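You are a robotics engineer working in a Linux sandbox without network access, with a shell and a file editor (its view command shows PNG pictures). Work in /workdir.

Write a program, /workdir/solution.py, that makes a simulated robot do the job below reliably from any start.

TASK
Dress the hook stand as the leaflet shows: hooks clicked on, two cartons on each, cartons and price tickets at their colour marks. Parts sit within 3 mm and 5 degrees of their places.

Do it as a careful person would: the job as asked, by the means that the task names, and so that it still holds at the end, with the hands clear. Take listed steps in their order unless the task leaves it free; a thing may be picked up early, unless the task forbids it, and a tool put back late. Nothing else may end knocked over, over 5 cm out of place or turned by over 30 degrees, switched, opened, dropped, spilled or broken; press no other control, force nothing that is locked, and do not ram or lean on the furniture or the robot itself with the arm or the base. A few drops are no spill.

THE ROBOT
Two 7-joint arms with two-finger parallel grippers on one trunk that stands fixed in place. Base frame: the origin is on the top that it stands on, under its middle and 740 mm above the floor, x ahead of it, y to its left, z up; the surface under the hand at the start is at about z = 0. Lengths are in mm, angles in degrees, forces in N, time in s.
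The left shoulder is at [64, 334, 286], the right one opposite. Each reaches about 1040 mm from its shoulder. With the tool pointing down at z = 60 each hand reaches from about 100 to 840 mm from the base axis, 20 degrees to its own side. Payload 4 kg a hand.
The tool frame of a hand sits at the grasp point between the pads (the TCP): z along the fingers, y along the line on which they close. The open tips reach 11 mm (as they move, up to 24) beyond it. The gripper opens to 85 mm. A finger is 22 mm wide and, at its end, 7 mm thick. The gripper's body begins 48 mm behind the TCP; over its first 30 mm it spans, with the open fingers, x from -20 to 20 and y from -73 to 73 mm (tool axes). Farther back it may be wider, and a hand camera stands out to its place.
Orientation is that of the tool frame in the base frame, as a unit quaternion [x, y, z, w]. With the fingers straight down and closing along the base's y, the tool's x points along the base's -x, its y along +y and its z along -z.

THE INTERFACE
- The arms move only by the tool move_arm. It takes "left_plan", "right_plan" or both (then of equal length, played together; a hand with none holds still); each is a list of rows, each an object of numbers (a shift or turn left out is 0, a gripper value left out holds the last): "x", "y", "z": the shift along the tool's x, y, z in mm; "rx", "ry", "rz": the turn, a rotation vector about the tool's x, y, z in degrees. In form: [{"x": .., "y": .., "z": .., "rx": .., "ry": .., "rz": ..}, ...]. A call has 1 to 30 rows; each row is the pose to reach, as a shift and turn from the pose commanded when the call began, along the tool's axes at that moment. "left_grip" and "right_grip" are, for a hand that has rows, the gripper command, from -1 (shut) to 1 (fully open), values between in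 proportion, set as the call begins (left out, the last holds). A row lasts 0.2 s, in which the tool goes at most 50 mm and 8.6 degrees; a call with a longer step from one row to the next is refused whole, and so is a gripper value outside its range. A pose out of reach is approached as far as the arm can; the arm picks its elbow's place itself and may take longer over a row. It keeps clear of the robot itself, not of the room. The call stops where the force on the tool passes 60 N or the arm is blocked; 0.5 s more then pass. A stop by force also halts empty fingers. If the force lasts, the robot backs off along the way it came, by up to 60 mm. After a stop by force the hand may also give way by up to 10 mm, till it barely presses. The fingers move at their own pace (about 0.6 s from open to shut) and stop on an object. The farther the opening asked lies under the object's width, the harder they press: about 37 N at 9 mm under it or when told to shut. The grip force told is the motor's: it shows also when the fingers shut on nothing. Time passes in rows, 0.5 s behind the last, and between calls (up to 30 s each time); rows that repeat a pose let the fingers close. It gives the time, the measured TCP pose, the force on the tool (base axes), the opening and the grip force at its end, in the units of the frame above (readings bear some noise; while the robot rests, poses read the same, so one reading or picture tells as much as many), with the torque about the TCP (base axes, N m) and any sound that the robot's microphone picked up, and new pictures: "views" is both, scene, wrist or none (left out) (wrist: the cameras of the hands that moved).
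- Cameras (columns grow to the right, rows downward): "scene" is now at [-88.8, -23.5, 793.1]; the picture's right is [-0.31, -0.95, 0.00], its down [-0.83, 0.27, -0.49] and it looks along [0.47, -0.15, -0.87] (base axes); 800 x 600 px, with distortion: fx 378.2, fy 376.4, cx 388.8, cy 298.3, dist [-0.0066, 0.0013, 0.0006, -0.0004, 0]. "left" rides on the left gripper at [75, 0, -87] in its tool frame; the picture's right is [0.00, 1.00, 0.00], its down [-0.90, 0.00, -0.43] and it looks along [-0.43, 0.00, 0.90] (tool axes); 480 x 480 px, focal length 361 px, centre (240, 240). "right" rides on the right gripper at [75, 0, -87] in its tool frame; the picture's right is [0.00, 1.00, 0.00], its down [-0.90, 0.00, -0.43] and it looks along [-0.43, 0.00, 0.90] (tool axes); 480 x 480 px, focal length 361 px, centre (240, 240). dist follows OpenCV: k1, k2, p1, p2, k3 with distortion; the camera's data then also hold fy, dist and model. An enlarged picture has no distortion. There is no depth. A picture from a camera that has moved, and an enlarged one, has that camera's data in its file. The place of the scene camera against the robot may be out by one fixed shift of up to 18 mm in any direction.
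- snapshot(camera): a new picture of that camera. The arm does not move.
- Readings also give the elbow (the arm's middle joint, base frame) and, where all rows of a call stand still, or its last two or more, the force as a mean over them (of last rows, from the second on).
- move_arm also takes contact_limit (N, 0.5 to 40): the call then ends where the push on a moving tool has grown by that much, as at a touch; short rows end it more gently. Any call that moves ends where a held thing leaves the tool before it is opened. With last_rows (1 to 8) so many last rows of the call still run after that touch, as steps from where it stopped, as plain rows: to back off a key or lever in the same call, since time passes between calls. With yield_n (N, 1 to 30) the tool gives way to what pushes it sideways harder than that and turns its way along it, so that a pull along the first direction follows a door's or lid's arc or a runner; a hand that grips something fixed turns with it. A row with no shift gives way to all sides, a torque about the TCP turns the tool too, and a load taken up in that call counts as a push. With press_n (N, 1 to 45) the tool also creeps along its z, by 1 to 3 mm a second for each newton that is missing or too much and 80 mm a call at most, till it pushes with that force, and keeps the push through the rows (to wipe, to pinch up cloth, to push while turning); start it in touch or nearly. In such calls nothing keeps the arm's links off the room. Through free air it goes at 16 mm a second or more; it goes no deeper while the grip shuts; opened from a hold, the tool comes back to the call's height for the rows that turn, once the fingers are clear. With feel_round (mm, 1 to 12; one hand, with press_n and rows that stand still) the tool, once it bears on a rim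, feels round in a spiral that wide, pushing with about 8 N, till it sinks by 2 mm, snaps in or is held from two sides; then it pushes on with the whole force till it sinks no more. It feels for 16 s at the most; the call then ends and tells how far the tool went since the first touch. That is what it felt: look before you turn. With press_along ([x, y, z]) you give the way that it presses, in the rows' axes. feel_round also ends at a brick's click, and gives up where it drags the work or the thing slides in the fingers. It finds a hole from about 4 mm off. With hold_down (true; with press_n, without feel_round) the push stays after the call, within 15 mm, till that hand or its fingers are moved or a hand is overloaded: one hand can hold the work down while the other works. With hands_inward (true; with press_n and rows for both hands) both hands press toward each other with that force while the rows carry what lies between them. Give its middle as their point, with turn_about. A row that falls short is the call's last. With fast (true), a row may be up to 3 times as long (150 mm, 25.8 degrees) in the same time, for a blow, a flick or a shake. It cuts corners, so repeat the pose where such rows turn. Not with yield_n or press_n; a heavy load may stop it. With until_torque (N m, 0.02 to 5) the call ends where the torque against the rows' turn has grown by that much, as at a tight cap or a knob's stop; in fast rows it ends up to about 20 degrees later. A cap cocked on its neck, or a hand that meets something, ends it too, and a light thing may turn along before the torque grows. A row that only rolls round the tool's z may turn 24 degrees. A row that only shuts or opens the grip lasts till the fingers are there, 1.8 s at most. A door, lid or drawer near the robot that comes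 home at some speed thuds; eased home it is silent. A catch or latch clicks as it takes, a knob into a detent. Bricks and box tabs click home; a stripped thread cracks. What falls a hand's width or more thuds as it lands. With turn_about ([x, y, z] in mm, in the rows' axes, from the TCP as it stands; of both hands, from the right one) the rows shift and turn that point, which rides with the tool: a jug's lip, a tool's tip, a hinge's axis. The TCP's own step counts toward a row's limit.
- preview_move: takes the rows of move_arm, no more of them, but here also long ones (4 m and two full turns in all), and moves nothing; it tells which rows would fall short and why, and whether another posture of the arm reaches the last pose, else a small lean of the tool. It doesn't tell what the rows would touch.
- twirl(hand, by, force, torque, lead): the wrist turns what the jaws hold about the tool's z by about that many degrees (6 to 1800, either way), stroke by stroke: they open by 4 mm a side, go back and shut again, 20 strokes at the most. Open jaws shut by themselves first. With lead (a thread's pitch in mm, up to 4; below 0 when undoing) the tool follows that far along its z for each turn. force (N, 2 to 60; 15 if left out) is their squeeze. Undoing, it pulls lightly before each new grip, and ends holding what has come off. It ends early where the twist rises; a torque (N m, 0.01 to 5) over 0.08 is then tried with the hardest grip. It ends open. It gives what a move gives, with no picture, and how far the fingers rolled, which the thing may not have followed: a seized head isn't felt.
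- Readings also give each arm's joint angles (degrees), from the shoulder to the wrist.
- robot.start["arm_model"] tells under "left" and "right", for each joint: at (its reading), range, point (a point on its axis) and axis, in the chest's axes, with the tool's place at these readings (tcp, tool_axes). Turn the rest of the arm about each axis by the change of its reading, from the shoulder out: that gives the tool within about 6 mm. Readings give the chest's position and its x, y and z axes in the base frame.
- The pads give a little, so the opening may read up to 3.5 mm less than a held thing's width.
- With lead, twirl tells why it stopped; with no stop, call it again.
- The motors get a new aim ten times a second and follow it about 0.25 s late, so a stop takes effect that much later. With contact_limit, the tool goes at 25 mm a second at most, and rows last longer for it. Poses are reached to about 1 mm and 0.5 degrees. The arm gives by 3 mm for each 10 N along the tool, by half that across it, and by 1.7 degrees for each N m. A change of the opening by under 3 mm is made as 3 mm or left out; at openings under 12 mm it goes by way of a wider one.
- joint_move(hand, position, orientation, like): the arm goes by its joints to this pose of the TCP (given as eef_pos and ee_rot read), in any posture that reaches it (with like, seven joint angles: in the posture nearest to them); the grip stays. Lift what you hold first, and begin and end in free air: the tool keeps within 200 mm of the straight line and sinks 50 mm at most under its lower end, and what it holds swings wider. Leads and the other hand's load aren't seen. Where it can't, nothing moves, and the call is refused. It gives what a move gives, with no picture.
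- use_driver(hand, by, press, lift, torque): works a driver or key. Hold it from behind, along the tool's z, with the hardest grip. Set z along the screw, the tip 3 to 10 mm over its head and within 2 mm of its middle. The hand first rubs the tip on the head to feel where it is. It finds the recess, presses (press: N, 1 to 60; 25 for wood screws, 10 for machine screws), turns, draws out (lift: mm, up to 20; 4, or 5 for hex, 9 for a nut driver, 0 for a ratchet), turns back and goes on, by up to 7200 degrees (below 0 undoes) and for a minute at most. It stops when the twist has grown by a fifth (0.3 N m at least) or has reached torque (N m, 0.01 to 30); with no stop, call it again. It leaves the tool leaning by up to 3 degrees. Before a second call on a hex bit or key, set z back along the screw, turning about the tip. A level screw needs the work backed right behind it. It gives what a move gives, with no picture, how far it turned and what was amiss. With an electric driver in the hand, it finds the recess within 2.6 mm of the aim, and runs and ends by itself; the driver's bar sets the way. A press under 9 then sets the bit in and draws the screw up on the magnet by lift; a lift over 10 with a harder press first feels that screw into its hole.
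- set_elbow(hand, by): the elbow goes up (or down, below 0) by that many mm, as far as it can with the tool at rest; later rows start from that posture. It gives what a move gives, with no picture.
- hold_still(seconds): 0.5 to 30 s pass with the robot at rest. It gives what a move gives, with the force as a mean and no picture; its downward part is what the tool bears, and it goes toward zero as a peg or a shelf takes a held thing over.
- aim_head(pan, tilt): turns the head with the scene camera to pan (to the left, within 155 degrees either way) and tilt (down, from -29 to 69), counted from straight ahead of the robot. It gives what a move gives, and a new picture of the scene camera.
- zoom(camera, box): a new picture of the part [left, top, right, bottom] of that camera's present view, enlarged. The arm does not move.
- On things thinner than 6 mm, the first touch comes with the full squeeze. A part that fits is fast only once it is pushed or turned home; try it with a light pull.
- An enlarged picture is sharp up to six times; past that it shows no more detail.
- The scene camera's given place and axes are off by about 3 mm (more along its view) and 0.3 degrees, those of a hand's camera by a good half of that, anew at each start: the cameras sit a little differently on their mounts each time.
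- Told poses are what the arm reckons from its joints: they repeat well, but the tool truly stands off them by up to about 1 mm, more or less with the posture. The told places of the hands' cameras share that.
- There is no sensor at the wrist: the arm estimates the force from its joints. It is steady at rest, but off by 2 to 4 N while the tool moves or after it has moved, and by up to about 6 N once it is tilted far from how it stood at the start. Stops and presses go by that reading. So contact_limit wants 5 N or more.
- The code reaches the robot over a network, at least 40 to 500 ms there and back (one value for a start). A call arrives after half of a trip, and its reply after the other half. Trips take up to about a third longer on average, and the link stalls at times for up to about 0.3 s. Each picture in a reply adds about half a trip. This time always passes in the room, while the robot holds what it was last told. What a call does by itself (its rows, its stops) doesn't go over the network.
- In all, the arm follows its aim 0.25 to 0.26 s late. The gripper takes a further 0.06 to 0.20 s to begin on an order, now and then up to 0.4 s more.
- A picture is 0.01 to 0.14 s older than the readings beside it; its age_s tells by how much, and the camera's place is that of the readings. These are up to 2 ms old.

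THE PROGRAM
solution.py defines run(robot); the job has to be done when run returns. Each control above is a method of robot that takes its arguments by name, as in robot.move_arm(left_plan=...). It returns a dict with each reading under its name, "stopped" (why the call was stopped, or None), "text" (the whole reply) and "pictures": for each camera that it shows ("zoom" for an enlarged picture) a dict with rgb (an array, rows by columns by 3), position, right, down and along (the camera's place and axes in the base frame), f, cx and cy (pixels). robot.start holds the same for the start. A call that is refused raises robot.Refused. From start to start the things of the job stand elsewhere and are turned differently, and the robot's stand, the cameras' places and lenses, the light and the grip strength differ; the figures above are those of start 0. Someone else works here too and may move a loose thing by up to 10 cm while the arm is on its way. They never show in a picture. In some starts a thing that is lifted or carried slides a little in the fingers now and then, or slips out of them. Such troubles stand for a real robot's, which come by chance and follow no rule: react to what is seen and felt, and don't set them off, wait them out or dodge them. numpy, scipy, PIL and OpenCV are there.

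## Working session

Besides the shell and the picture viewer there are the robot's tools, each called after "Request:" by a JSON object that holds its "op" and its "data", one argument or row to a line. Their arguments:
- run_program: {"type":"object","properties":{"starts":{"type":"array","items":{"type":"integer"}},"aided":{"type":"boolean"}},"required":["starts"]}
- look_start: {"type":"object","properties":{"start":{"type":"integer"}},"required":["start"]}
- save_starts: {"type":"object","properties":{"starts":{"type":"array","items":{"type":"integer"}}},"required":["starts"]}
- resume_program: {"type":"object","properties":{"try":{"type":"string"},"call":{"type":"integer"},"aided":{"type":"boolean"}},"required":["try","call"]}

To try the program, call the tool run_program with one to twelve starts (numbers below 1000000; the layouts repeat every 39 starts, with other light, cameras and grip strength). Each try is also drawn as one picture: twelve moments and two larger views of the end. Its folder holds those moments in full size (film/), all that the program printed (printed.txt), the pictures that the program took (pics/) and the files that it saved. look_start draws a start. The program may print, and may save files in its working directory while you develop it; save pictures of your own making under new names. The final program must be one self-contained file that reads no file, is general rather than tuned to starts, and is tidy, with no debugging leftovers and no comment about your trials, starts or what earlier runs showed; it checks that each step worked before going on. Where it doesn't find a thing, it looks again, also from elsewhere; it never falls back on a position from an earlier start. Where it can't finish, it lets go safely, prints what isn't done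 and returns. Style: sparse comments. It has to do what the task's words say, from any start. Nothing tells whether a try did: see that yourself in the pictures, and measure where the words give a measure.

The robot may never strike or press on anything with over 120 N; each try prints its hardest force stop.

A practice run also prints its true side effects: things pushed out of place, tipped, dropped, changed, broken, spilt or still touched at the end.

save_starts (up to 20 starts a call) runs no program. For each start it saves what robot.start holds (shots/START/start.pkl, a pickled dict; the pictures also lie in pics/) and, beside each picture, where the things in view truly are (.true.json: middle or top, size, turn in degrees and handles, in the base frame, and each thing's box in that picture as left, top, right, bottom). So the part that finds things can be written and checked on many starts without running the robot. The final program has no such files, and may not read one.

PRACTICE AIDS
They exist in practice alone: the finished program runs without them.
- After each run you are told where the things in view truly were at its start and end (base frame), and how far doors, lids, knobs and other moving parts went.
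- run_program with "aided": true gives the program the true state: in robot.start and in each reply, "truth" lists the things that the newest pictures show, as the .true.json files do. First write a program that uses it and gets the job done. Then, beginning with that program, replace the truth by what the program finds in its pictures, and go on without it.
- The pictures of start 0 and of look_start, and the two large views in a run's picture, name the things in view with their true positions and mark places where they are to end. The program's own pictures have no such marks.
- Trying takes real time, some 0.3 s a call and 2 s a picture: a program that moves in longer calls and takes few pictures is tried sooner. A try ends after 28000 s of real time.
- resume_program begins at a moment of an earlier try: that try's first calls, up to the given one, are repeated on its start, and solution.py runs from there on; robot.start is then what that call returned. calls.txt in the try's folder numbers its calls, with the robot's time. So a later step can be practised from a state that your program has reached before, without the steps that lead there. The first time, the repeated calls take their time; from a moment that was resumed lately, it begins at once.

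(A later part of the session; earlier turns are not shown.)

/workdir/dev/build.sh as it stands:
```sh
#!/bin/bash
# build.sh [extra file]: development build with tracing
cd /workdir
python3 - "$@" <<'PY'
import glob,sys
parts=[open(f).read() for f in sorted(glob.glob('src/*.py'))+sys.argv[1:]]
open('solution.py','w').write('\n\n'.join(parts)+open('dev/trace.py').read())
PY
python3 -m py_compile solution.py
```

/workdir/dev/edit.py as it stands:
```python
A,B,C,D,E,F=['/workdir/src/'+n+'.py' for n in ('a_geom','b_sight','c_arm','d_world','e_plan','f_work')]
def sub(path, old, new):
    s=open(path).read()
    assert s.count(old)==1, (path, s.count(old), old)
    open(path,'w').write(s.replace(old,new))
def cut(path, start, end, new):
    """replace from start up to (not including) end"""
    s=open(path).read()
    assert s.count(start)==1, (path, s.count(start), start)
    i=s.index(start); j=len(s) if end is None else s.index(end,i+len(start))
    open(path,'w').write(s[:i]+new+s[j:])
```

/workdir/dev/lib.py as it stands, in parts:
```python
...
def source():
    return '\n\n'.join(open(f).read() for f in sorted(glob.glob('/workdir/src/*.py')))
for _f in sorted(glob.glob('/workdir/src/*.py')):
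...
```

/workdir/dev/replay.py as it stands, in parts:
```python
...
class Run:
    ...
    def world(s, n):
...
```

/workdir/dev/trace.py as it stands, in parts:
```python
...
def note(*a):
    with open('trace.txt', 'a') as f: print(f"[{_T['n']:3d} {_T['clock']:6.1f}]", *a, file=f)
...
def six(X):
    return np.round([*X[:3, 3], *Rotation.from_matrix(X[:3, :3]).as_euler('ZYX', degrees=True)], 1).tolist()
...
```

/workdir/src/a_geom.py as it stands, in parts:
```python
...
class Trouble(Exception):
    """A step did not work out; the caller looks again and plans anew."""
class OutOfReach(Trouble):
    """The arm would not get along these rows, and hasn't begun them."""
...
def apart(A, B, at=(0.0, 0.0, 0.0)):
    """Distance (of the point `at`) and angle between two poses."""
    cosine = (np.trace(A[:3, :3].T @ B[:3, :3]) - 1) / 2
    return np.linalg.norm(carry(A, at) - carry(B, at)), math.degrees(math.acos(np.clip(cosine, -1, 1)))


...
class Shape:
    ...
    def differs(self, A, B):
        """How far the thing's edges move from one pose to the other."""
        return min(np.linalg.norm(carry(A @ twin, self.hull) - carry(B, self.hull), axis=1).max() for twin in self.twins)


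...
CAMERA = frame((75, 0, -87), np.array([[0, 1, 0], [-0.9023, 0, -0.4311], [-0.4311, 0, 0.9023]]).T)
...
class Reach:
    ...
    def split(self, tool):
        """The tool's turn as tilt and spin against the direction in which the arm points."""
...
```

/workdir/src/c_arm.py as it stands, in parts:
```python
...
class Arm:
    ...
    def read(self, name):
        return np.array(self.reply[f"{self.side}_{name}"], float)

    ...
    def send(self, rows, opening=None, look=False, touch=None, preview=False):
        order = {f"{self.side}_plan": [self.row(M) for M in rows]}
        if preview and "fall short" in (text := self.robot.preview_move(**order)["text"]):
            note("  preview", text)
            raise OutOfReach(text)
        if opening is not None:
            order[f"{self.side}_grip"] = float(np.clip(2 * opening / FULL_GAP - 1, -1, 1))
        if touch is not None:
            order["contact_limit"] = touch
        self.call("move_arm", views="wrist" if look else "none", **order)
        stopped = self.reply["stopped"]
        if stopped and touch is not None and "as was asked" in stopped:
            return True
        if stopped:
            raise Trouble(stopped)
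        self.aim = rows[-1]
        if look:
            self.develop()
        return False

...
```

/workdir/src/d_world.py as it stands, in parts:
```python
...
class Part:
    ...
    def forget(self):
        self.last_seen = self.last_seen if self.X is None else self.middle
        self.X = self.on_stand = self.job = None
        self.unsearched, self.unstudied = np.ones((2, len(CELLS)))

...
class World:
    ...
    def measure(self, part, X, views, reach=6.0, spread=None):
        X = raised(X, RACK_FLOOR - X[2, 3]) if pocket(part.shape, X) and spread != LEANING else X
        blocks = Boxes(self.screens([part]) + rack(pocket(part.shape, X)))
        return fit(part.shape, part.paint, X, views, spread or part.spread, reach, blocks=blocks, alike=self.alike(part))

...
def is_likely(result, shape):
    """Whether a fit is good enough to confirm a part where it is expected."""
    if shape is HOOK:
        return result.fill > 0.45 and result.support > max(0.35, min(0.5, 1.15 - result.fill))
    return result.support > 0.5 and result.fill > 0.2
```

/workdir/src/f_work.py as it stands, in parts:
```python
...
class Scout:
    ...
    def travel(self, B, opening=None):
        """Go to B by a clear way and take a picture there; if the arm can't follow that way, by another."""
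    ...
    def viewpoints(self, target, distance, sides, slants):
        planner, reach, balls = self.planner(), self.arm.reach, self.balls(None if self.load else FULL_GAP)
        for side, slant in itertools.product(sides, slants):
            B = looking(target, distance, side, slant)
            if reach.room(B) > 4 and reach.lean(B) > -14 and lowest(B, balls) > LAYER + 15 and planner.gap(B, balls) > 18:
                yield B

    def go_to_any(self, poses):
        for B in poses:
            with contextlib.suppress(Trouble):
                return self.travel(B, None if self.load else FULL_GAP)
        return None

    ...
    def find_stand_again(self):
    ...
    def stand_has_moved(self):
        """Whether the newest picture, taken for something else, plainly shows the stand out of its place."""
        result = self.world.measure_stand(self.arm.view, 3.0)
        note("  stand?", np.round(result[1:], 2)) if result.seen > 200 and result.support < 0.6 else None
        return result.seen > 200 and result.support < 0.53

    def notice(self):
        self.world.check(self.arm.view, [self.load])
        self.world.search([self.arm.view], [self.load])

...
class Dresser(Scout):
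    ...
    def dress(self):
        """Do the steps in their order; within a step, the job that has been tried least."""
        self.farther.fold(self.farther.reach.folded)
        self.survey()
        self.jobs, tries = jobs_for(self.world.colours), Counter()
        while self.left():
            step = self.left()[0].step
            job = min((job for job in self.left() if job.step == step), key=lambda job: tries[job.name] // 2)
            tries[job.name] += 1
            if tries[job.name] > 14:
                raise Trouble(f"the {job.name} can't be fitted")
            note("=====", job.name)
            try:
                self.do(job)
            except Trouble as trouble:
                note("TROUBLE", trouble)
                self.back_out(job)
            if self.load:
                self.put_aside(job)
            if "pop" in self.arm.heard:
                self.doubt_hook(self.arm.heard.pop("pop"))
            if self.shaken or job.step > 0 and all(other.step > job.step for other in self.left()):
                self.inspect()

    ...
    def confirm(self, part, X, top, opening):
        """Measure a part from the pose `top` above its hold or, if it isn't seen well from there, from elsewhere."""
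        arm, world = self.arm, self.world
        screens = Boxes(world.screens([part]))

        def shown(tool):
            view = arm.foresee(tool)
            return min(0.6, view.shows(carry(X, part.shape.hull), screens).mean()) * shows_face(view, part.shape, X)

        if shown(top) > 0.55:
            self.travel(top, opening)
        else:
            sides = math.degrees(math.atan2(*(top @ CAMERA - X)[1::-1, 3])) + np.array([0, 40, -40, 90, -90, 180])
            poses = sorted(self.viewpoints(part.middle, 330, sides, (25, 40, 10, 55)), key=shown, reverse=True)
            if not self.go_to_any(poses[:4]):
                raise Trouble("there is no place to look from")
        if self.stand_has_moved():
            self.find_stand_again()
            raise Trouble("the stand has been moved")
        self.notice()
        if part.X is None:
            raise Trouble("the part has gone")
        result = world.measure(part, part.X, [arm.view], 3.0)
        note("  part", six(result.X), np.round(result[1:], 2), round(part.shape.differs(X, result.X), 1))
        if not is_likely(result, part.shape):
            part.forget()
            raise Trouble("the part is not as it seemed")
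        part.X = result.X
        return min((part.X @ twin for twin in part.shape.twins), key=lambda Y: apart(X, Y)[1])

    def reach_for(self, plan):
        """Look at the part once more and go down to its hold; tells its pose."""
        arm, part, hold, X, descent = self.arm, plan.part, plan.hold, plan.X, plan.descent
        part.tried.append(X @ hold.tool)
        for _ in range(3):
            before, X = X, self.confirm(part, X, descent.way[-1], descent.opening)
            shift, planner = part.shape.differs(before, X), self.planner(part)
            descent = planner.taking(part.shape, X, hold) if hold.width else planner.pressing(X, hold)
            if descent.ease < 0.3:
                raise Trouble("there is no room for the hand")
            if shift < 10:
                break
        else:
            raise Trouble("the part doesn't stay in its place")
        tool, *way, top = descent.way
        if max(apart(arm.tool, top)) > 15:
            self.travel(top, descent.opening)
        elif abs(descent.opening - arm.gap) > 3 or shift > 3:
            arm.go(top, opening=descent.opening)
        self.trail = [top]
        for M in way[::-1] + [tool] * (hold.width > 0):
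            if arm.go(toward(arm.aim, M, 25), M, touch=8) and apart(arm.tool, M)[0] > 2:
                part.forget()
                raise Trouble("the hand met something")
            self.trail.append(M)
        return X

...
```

View /workdir/runs/037_start74/film.png

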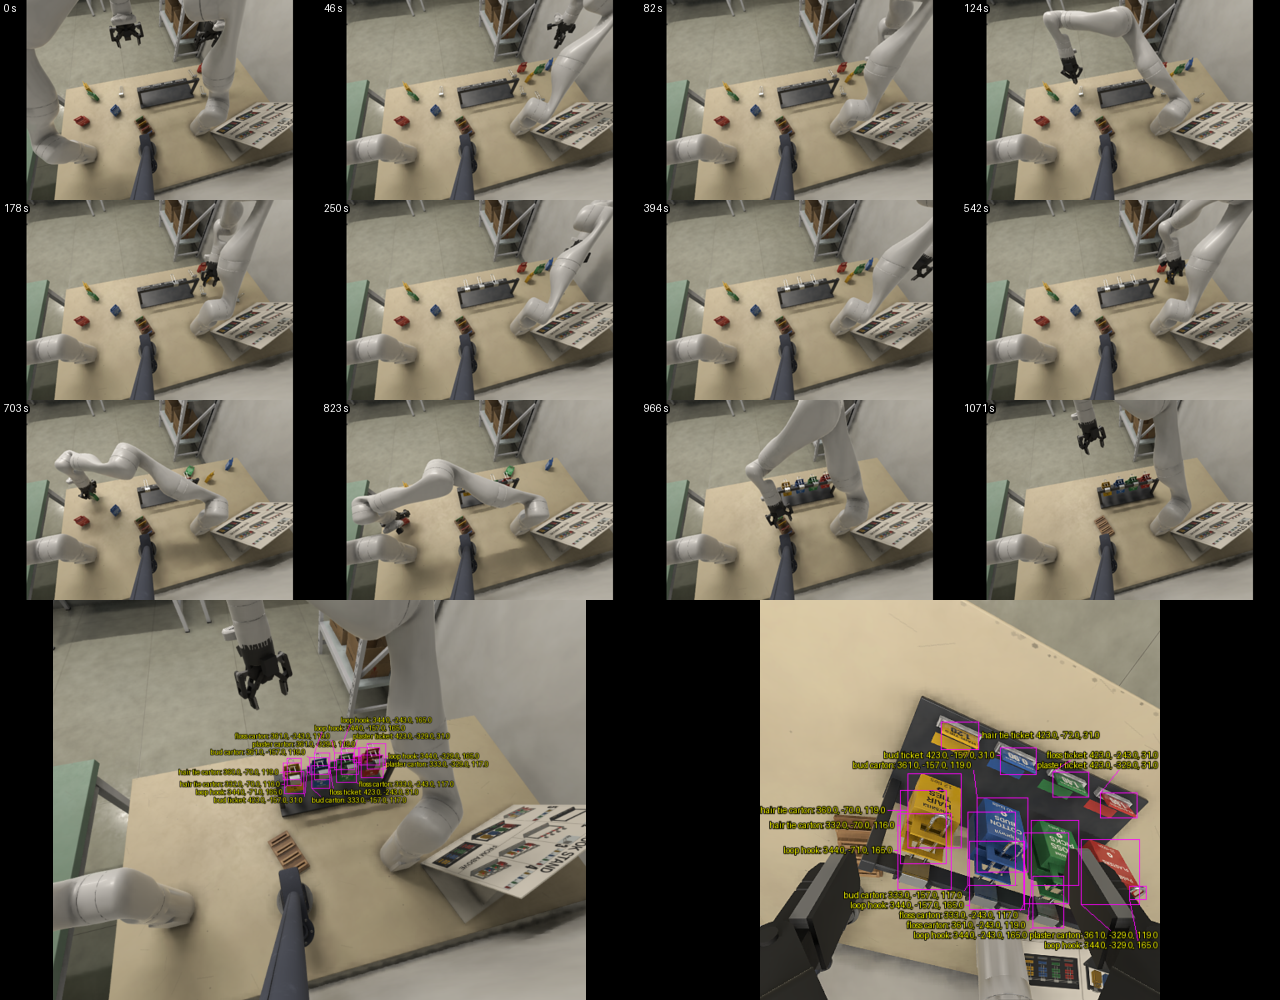

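```bash
cd /workdir && awk -F'[][ ]+' '$2>=121 && $2<=140' runs/037_start74/trace.txt | cut -c1-190; awk -F'[][ ]+' '$2>=206 && $2<=230' runs/037_start74/trace.txt | cut -c1-190; cat /tmp/pics.py; cat dev/replay.py | head -60
```

```text
[121  230.2] ===== hook at the red mark
[121  230.2] plan shift metal [191.8, -675.6, 7.3, -177.2, -89.8, 158.0] -8.0 [180.0, 68.0, -0.0] (52, 2) [250.9, -704.2, 7.2, -154.9, -90.0, 0.0]
[126  238.1] travel 1 [183.1, -673.4, 136.6, -19.4, 22.0, -179.8] [3.9 0.4] [-42.  33.  25. 103.   2.  62.  44.]
[126  238.1]   part [191.6, -675.5, 7.2, -59.9, -89.9, 40.9] [  0.45 100.     0.67] 0.3
[126  238.1] TROUBLE the part is not as it seemed
[127  239.8] ===== hook at the red mark
[129  242.7] travel 1 [234.8, -666.2, 408.4, 21.7, -15.6, -179.9] [0.4 0. ] [-60.   9.  19.  81. -18.  94. 100.]
[129  242.7] sweep [ 200. -680.   20.] 15
[131  244.9] travel 1 [187.3, -669.4, 241.1, 30.1, -15.5, 179.9] [0.6 0. ] [-66.  15.  20. 105. -20.  69. 124.]
[131  244.9] study metal [ 181. -672.   36.] 3013
[134  250.5] travel 1 [332.4, -759.5, 171.7, -30.0, 34.4, 179.9] [0.4 0.1] [-47.  60.  13.  44.   4. 108.  26.]
[134  250.5] study metal [ 180. -672.   18.] 1256
[136  253.7] travel 1 [330.7, -583.5, 153.6, 30.0, 34.5, -180.0] [0.9 0. ] [-20.  34.   2. 102.  28.  69.  36.]
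[136  253.7] study metal [ 180. -672.   18.] 1157
[136  253.7]   try 284 0.72 [191.8, -674.4, 7.4, -162.0, -89.9, 147.8] [192.0, -675.3, 7.5, -66.5, -89.8, 48.0] [  0.69 311.     0.57]
[136  253.7]   try 284 0.7 [184.1, -659.4, 8.3, -9.0, -86.3, 68.8] [183.4, -657.0, 7.1, -38.5, -88.9, 110.1] [  0.5  315.     0.28]
[136  253.7]   try 284 0.64 [166.8, -664.2, 10.5, -0.6, -83.2, 146.4] [166.3, -665.8, 8.8, -17.4, -82.2, 175.8] [  0.58 339.     0.36]
[136  253.7]   try 284 0.63 [188.5, -679.4, 8.9, 78.5, -85.8, -119.1] [192.0, -675.3, 7.5, -67.8, -89.8, 49.4] [  0.69 311.     0.57]
[136  253.7]   try 284 0.63 [168.8, -663.5, 12.7, -25.4, -79.0, 162.3] [166.4, -665.2, 9.4, -22.5, -78.9, 178.8] [  0.54 343.     0.37]
[136  253.7]   made out 284 metal [192.0, -675.3, 7.5, -66.5, -89.8, 48.0]
[136  253.7] plan shift metal [192.0, -675.3, 7.5, -66.5, -89.8, 48.0] -8.0 [180.0, 68.0, -0.0] (52, 2) [250.9, -704.2, 7.2, -154.9, -90.0, 0.0]
[138  259.8] travel 1 [187.9, -674.7, 137.5, -18.5, 22.4, -179.6] [1.2 0.3] [-50.  32.  12. 102.   9.  64.  38.]
[138  259.8]   part [191.8, -675.4, 7.5, -73.9, -89.8, 55.2] [  0.44 100.     0.65] 0.2
[138  259.8] TROUBLE the part is not as it seemed
[139  261.6] ===== hook at the red mark
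[206  394.9] travel 1 [220.7, -743.3, 223.4, -60.1, 4.5, 179.9] [1.3 0.1] [-52.  27.  25.  90. -10.  70.  19.]
[206  394.9] study metal [ 180. -672.   22.] 1228
[206  394.9]   try 284 0.78 [191.6, -674.8, 7.5, -137.9, -89.3, 121.3] [192.3, -675.4, 7.0, -151.2, -89.7, 132.6] [  0.62 416.     0.58]
[206  394.9]   try 284 0.64 [182.3, -658.3, 8.8, -33.4, -85.1, 103.1] [184.1, -657.1, 7.8, -65.3, -85.3, 134.0] [  0.39 442.     0.27]
[206  394.9]   try 284 0.63 [173.7, -684.3, 11.0, 7.7, -80.5, -116.2] [172.9, -683.6, 7.2, 6.2, -81.7, -120.8] [  0.44 414.     0.29]
[206  394.9]   try 284 0.6 [178.2, -658.3, 12.0, -46.8, -79.2, 133.4] [183.2, -656.9, 9.0, -64.5, -80.8, 138.1] [  0.37 440.     0.23]
[206  394.9]   try 284 0.57 [186.7, -682.6, 9.6, 46.1, -83.8, -95.8] [192.3, -675.4, 7.0, -151.2, -89.7, 132.7] [  0.62 416.     0.58]
[206  394.9]   try 284 0.55 [192.3, -675.7, 7.1, -16.0, -90.0, 0.0] [192.3, -675.4, 7.0, -149.3, -89.7, 130.7] [  0.62 415.     0.58]
[206  394.9]   made out 284 metal [192.3, -675.4, 7.0, -151.2, -89.7, 132.6]
[206  394.9] plan shift metal [192.3, -675.4, 7.0, -151.2, -89.7, 132.6] -8.0 [180.0, 52.0, -0.0] (52, 2) [226.4, -772.3, 7.2, 50.1, -90.0, 0.0]
[208  402.4] travel 1 [194.2, -675.3, 136.3, -18.8, 37.8, -179.9] [1.6 0.2] [-41.  43.  18.  91.  11.  78.  34.]
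[208  402.4]   part [191.3, -675.2, 7.0, -42.3, -89.9, 23.4] [  0.55 114.     0.66] 1.1
[210  408.8]   gap 30.0 35.9 [0.8 0.2]
[212  411.6]   load False [-0.3, -0.1, -1.6, -0.1, 0.9, 0.0] [  0.94 100.     0.63] 1
[214  414.4] travel 1 [225.4, -773.7, 162.6, 49.8, 37.1, 179.3] [0.6 0.5] [-38.  30.  12. 110.  47.  44.  63.]
[214  414.4]   load False [0.7, -0.1, 1.7, 0.3, -2.6, -0.1] [  0.96 103.     0.63] 1
[216  418.2]   ! stopped in row 1 (right hand): the force on the tool changed by as much as was asked; the commanded pose now lies on the row's line, as far along as t []
[219  422.1] plan shift metal [226.4, -772.3, 7.2, 50.1, -90.0, 0.0] -3.1 [0.0, 41.0, 180.0] (42, 2) [189.2, -740.1, 0.6, 0.1, 5.0, 0.0]
[221  427.0] travel 1 [207.6, -795.5, 135.9, 49.6, -49.0, -179.4] [1.1 0.4] [-98.  63. -20.  57. -16.  98. 136.]
[221  427.0]   part [226.6, -770.8, 7.1, -130.0, -89.5, -180.0] [ 0.98 44.    0.8 ] 1.6
[223  432.1]   gap 19.9 36.1 [1.9 0.2]
[225  434.8]   load False [-11.4, 0.7, -28.2, -1.0, -43.0, 0.7] [ 0.81 84.    0.39] 78
[225  434.8] TROUBLE the part can't be made out in the hand
[228  441.5]   ! stopped in row 16 (right hand): the held thing left the tool; the commanded pose is now the measured one ['heard: thud']
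[228  441.5] aside stopped in row 16 (right hand): the held thing left the tool; the commanded pose is now the measured one
[229  443.1] dropped [ 241. -680.    0.]
[229  443.1] ===== hook at the red mark
import sys; sys.path.insert(0,'/workdir/dev')
from lib import *
L=replies(sys.argv[1]); ims=[]
for n in map(int,sys.argv[2:]):
    k=0
    for name,a,r in L[1:]:
        k+='refused' not in r
        if k>n: break
        if r.get('pictures'): p=list(r['pictures'].values())[0]; m=k
    im=p["rgb"][::-1,::-1,::-1].copy(); cv2.putText(im,str(m),(5,20),0,.7,(255,255,255),2); ims.append(im)
grid(ims,4)
"""Replays a run's replies through the run's own solution.py; keeps, for each picture, the view and the world as it stood after it."""
import sys, pickle, copy, os, re
sys.path.insert(0, '/workdir/dev')
import lib
from lib import *
def snapshots(run):
    cache = f'/tmp/snap_{run}.pkl'; stop = int(os.environ.get('UPTO', 10 ** 6))
    if not os.path.exists(cache):
        src = open(f'/workdir/runs/{run}/solution.py').read().split('# ---- development only')[0]
        G = dict(note=lambda *a: None, six=six, __name__='old'); exec(src, G)
        R = Fake(run); out = {}; D = []
        kinds = {G['HOOK']: 'hook', G['CARTON']: 'carton', G['TICKET']: 'ticket'}
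        class Tap:
            start, Refused = R.start, R.Refused
            def __getattr__(s, name):
                def call(**a):
                    keep()
                    if R.i > stop: raise KeyboardInterrupt
                    return getattr(R, name)(**a)
                return call
        def keep():
            if not D or not hasattr(D[0], 'world'): return
            d = D[0]; v = d.arm.view; r = R.log[min(R.i, len(R.log) - 1)][2]
            if v is None or d.arm.side not in (r.get('pictures') or {}): return
            out[R.i] = dict(side=d.arm.side, camera=v.camera, balance=v.balance, hand=v.hand, tool=v.camera @ inv(d.arm.mount), gap=d.arm.gap, stand=d.world.stand, in_hand=d.in_hand,
                world={k: copy.deepcopy(getattr(d.world, k)) for k in ('bare', 'top', 'room', 'strangers', 'colours', 'pockets') if hasattr(d.world, k)}, shoulder=d.arm.reach.shoulder, mount=d.arm.mount,
                parts=[(kinds[p.shape], p.paint, p.X, p is d.load, p.on_stand) for p in d.world.parts])
        init = G['Scout'].__init__
        def hook(s, robot): D.append(s); init(s, robot)
        G['Scout'].__init__ = hook
        G['print'] = lambda *a: None; G['Dresser'].stand_clear = lambda s: None
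        try: G['run'](Tap())
        except BaseException as e: print('replay ended:', repr(e)[:100]); keep()
        pickle.dump(out, open(cache, 'wb'))
    return pickle.load(open(cache, 'rb'))
SH = dict(hook=HOOK, carton=CARTON, ticket=TICKET)
class Run:
    def __init__(s, run):
        s.snap, s.log = snapshots(run), replies(run)
    def view(s, n):
        d = s.snap[max(m for m in s.snap if m <= n)]; n = max(m for m in s.snap if m <= n); v = View(s.log[n][2]['pictures'][d['side']], d['camera'], d['balance'], Arm.fingers_at(d['tool'], d['gap'])); v.d = d
        return v
    def world(s, n):
        d = s.snap[max(m for m in s.snap if m <= n)]; b = np.array([60., -330 if d['side'] == 'right' else 330, 286]); W = World(d['stand'], b, b * (1, -1, 1)); W.load = None
        W.top = (d['stand'][:2, 3] + (-490, -700), d['stand'][:2, 3] + (250, 700))
        if 'world' in d:
            W = World(d['stand'], d['shoulder'], d['shoulder'] * (1, -1, 1)); W.load = None
            for k, x in d['world'].items(): setattr(W, k, x)
        W.reach = Reach(s.log[0][2]['arm_model'][d['side']], np.array(s.log[0][2]['chest position']))
        W.reach2 = Reach(s.log[0][2]['arm_model']['left' if d['side'] == 'right' else 'right'], np.array(s.log[0][2]['chest position']))
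        for p, (k, c, X, held, on) in zip(W.parts, d['parts']):
            p.X, p.on_stand = X, on
            if held: W.load = p
        return W
    def show(s, n, k=1.25):
        n = max(m for m in s.snap if m <= n)
        v, W = s.view(n), s.world(n); im = draw(v, [], k)
        for p in W.known():
            im = np.where((d := draw(v, [(p.shape, p.X, (255, 0, 255) if p is W.load else (255, 255, 0))], k, blocks=Boxes(W.screens([p])))) != draw(v, [], k), d, im)
        im = np.where((d := draw(v, [(STAND, W.stand, (0, 255, 0))], k, blocks=Boxes(W.things()))) != draw(v, [], k), d, im)
```

```bash
cd /workdir && python3 - <<'E'
import sys; sys.path.insert(0,'dev')
from edit import *
cut(F,'        if shown(top) > 0.55:','    def reach_for(self','''        sides = math.degrees(math.atan2(*(top @ CAMERA - X)[1::-1, 3])) + np.array([0, 40, -40, 90, -90, 180])
        for from_top in (True, False) if shown(top) > 0.55 else (False,):
            if from_top:
                self.travel(top, opening)
            elif not self.go_to_any(sorted(self.viewpoints(part.middle, 330, sides, (25, 40, 10, 55)), key=shown, reverse=True)[:4]):
                raise Trouble("there is no place to look from")
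            if self.stand_has_moved():
                self.find_stand_again()
                raise Trouble("the stand has been moved")
            self.notice()
            if part.X is None:
                raise Trouble("the part has gone")
            result = world.measure(part, part.X, [arm.view], 3.0)
            note("  part", six(result.X), np.round(result[1:], 2), round(part.shape.differs(X, result.X), 1))
            if is_likely(result, part.shape):
                part.X = result.X
                return min((part.X @ twin for twin in part.shape.twins), key=lambda Y: apart(X, Y)[1])
            sides = sides[::-1]
        part.forget()
        raise Trouble("the part is not as it seemed")

''')
sub(F,'''        note("  stand?", np.round(result[1:], 2)) if result.seen > 200 and result.support < 0.6 else None
''','')
sub(C,'''        if preview and "fall short" in (text := self.robot.preview_move(**order)["text"]):
            note("  preview", text)
            raise OutOfReach(text)
''','''        if preview and "fall short" in self.robot.preview_move(**order)["text"]:
            note("  preview falls short")
            raise OutOfReach("the arm would fall short")
''')
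E
cat > dev/final.py <<'E'
"""Writes the clean program (no notes, no trace) to the given path."""
import ast, glob, sys
src = '\n\n'.join(open(f).read() for f in sorted(glob.glob('/workdir/src/*.py')))
drop = set()
for node in ast.walk(ast.parse(src)):
    if isinstance(node, ast.Expr) and isinstance(node.value, ast.Call) and getattr(node.value.func, 'id', '') == 'note':
        drop |= set(range(node.lineno, node.end_lineno + 1))
lines = [l for i, l in enumerate(src.split('\n'), 1) if i not in drop]
out = '\n'.join(lines).replace('except Trouble as trouble:\n                self.back_out', 'except Trouble:\n                self.back_out')
compile(out, 'x', 'exec')
assert 'note(' not in out and 'six(' not in out and 'open(' not in out
open(sys.argv[1], 'w').write(out)
print(len(lines), 'lines; longest', max(map(len, lines)), '; over 125:', sum(len(l) > 125 for l in lines), '; over 130:', sum(len(l) > 130 for l in lines))
E
python3 dev/final.py /tmp/clean.py; python3 -m pyflakes /tmp/clean.py 2>&1 | head; grep -c '"""' /tmp/clean.py; grep -c '#' /tmp/clean.py; dev/build.sh
```

```text
2504 lines; longest 139 ; over 125: 24 ; over 130: 9
python3.13: No module named pyflakes
154
13
```

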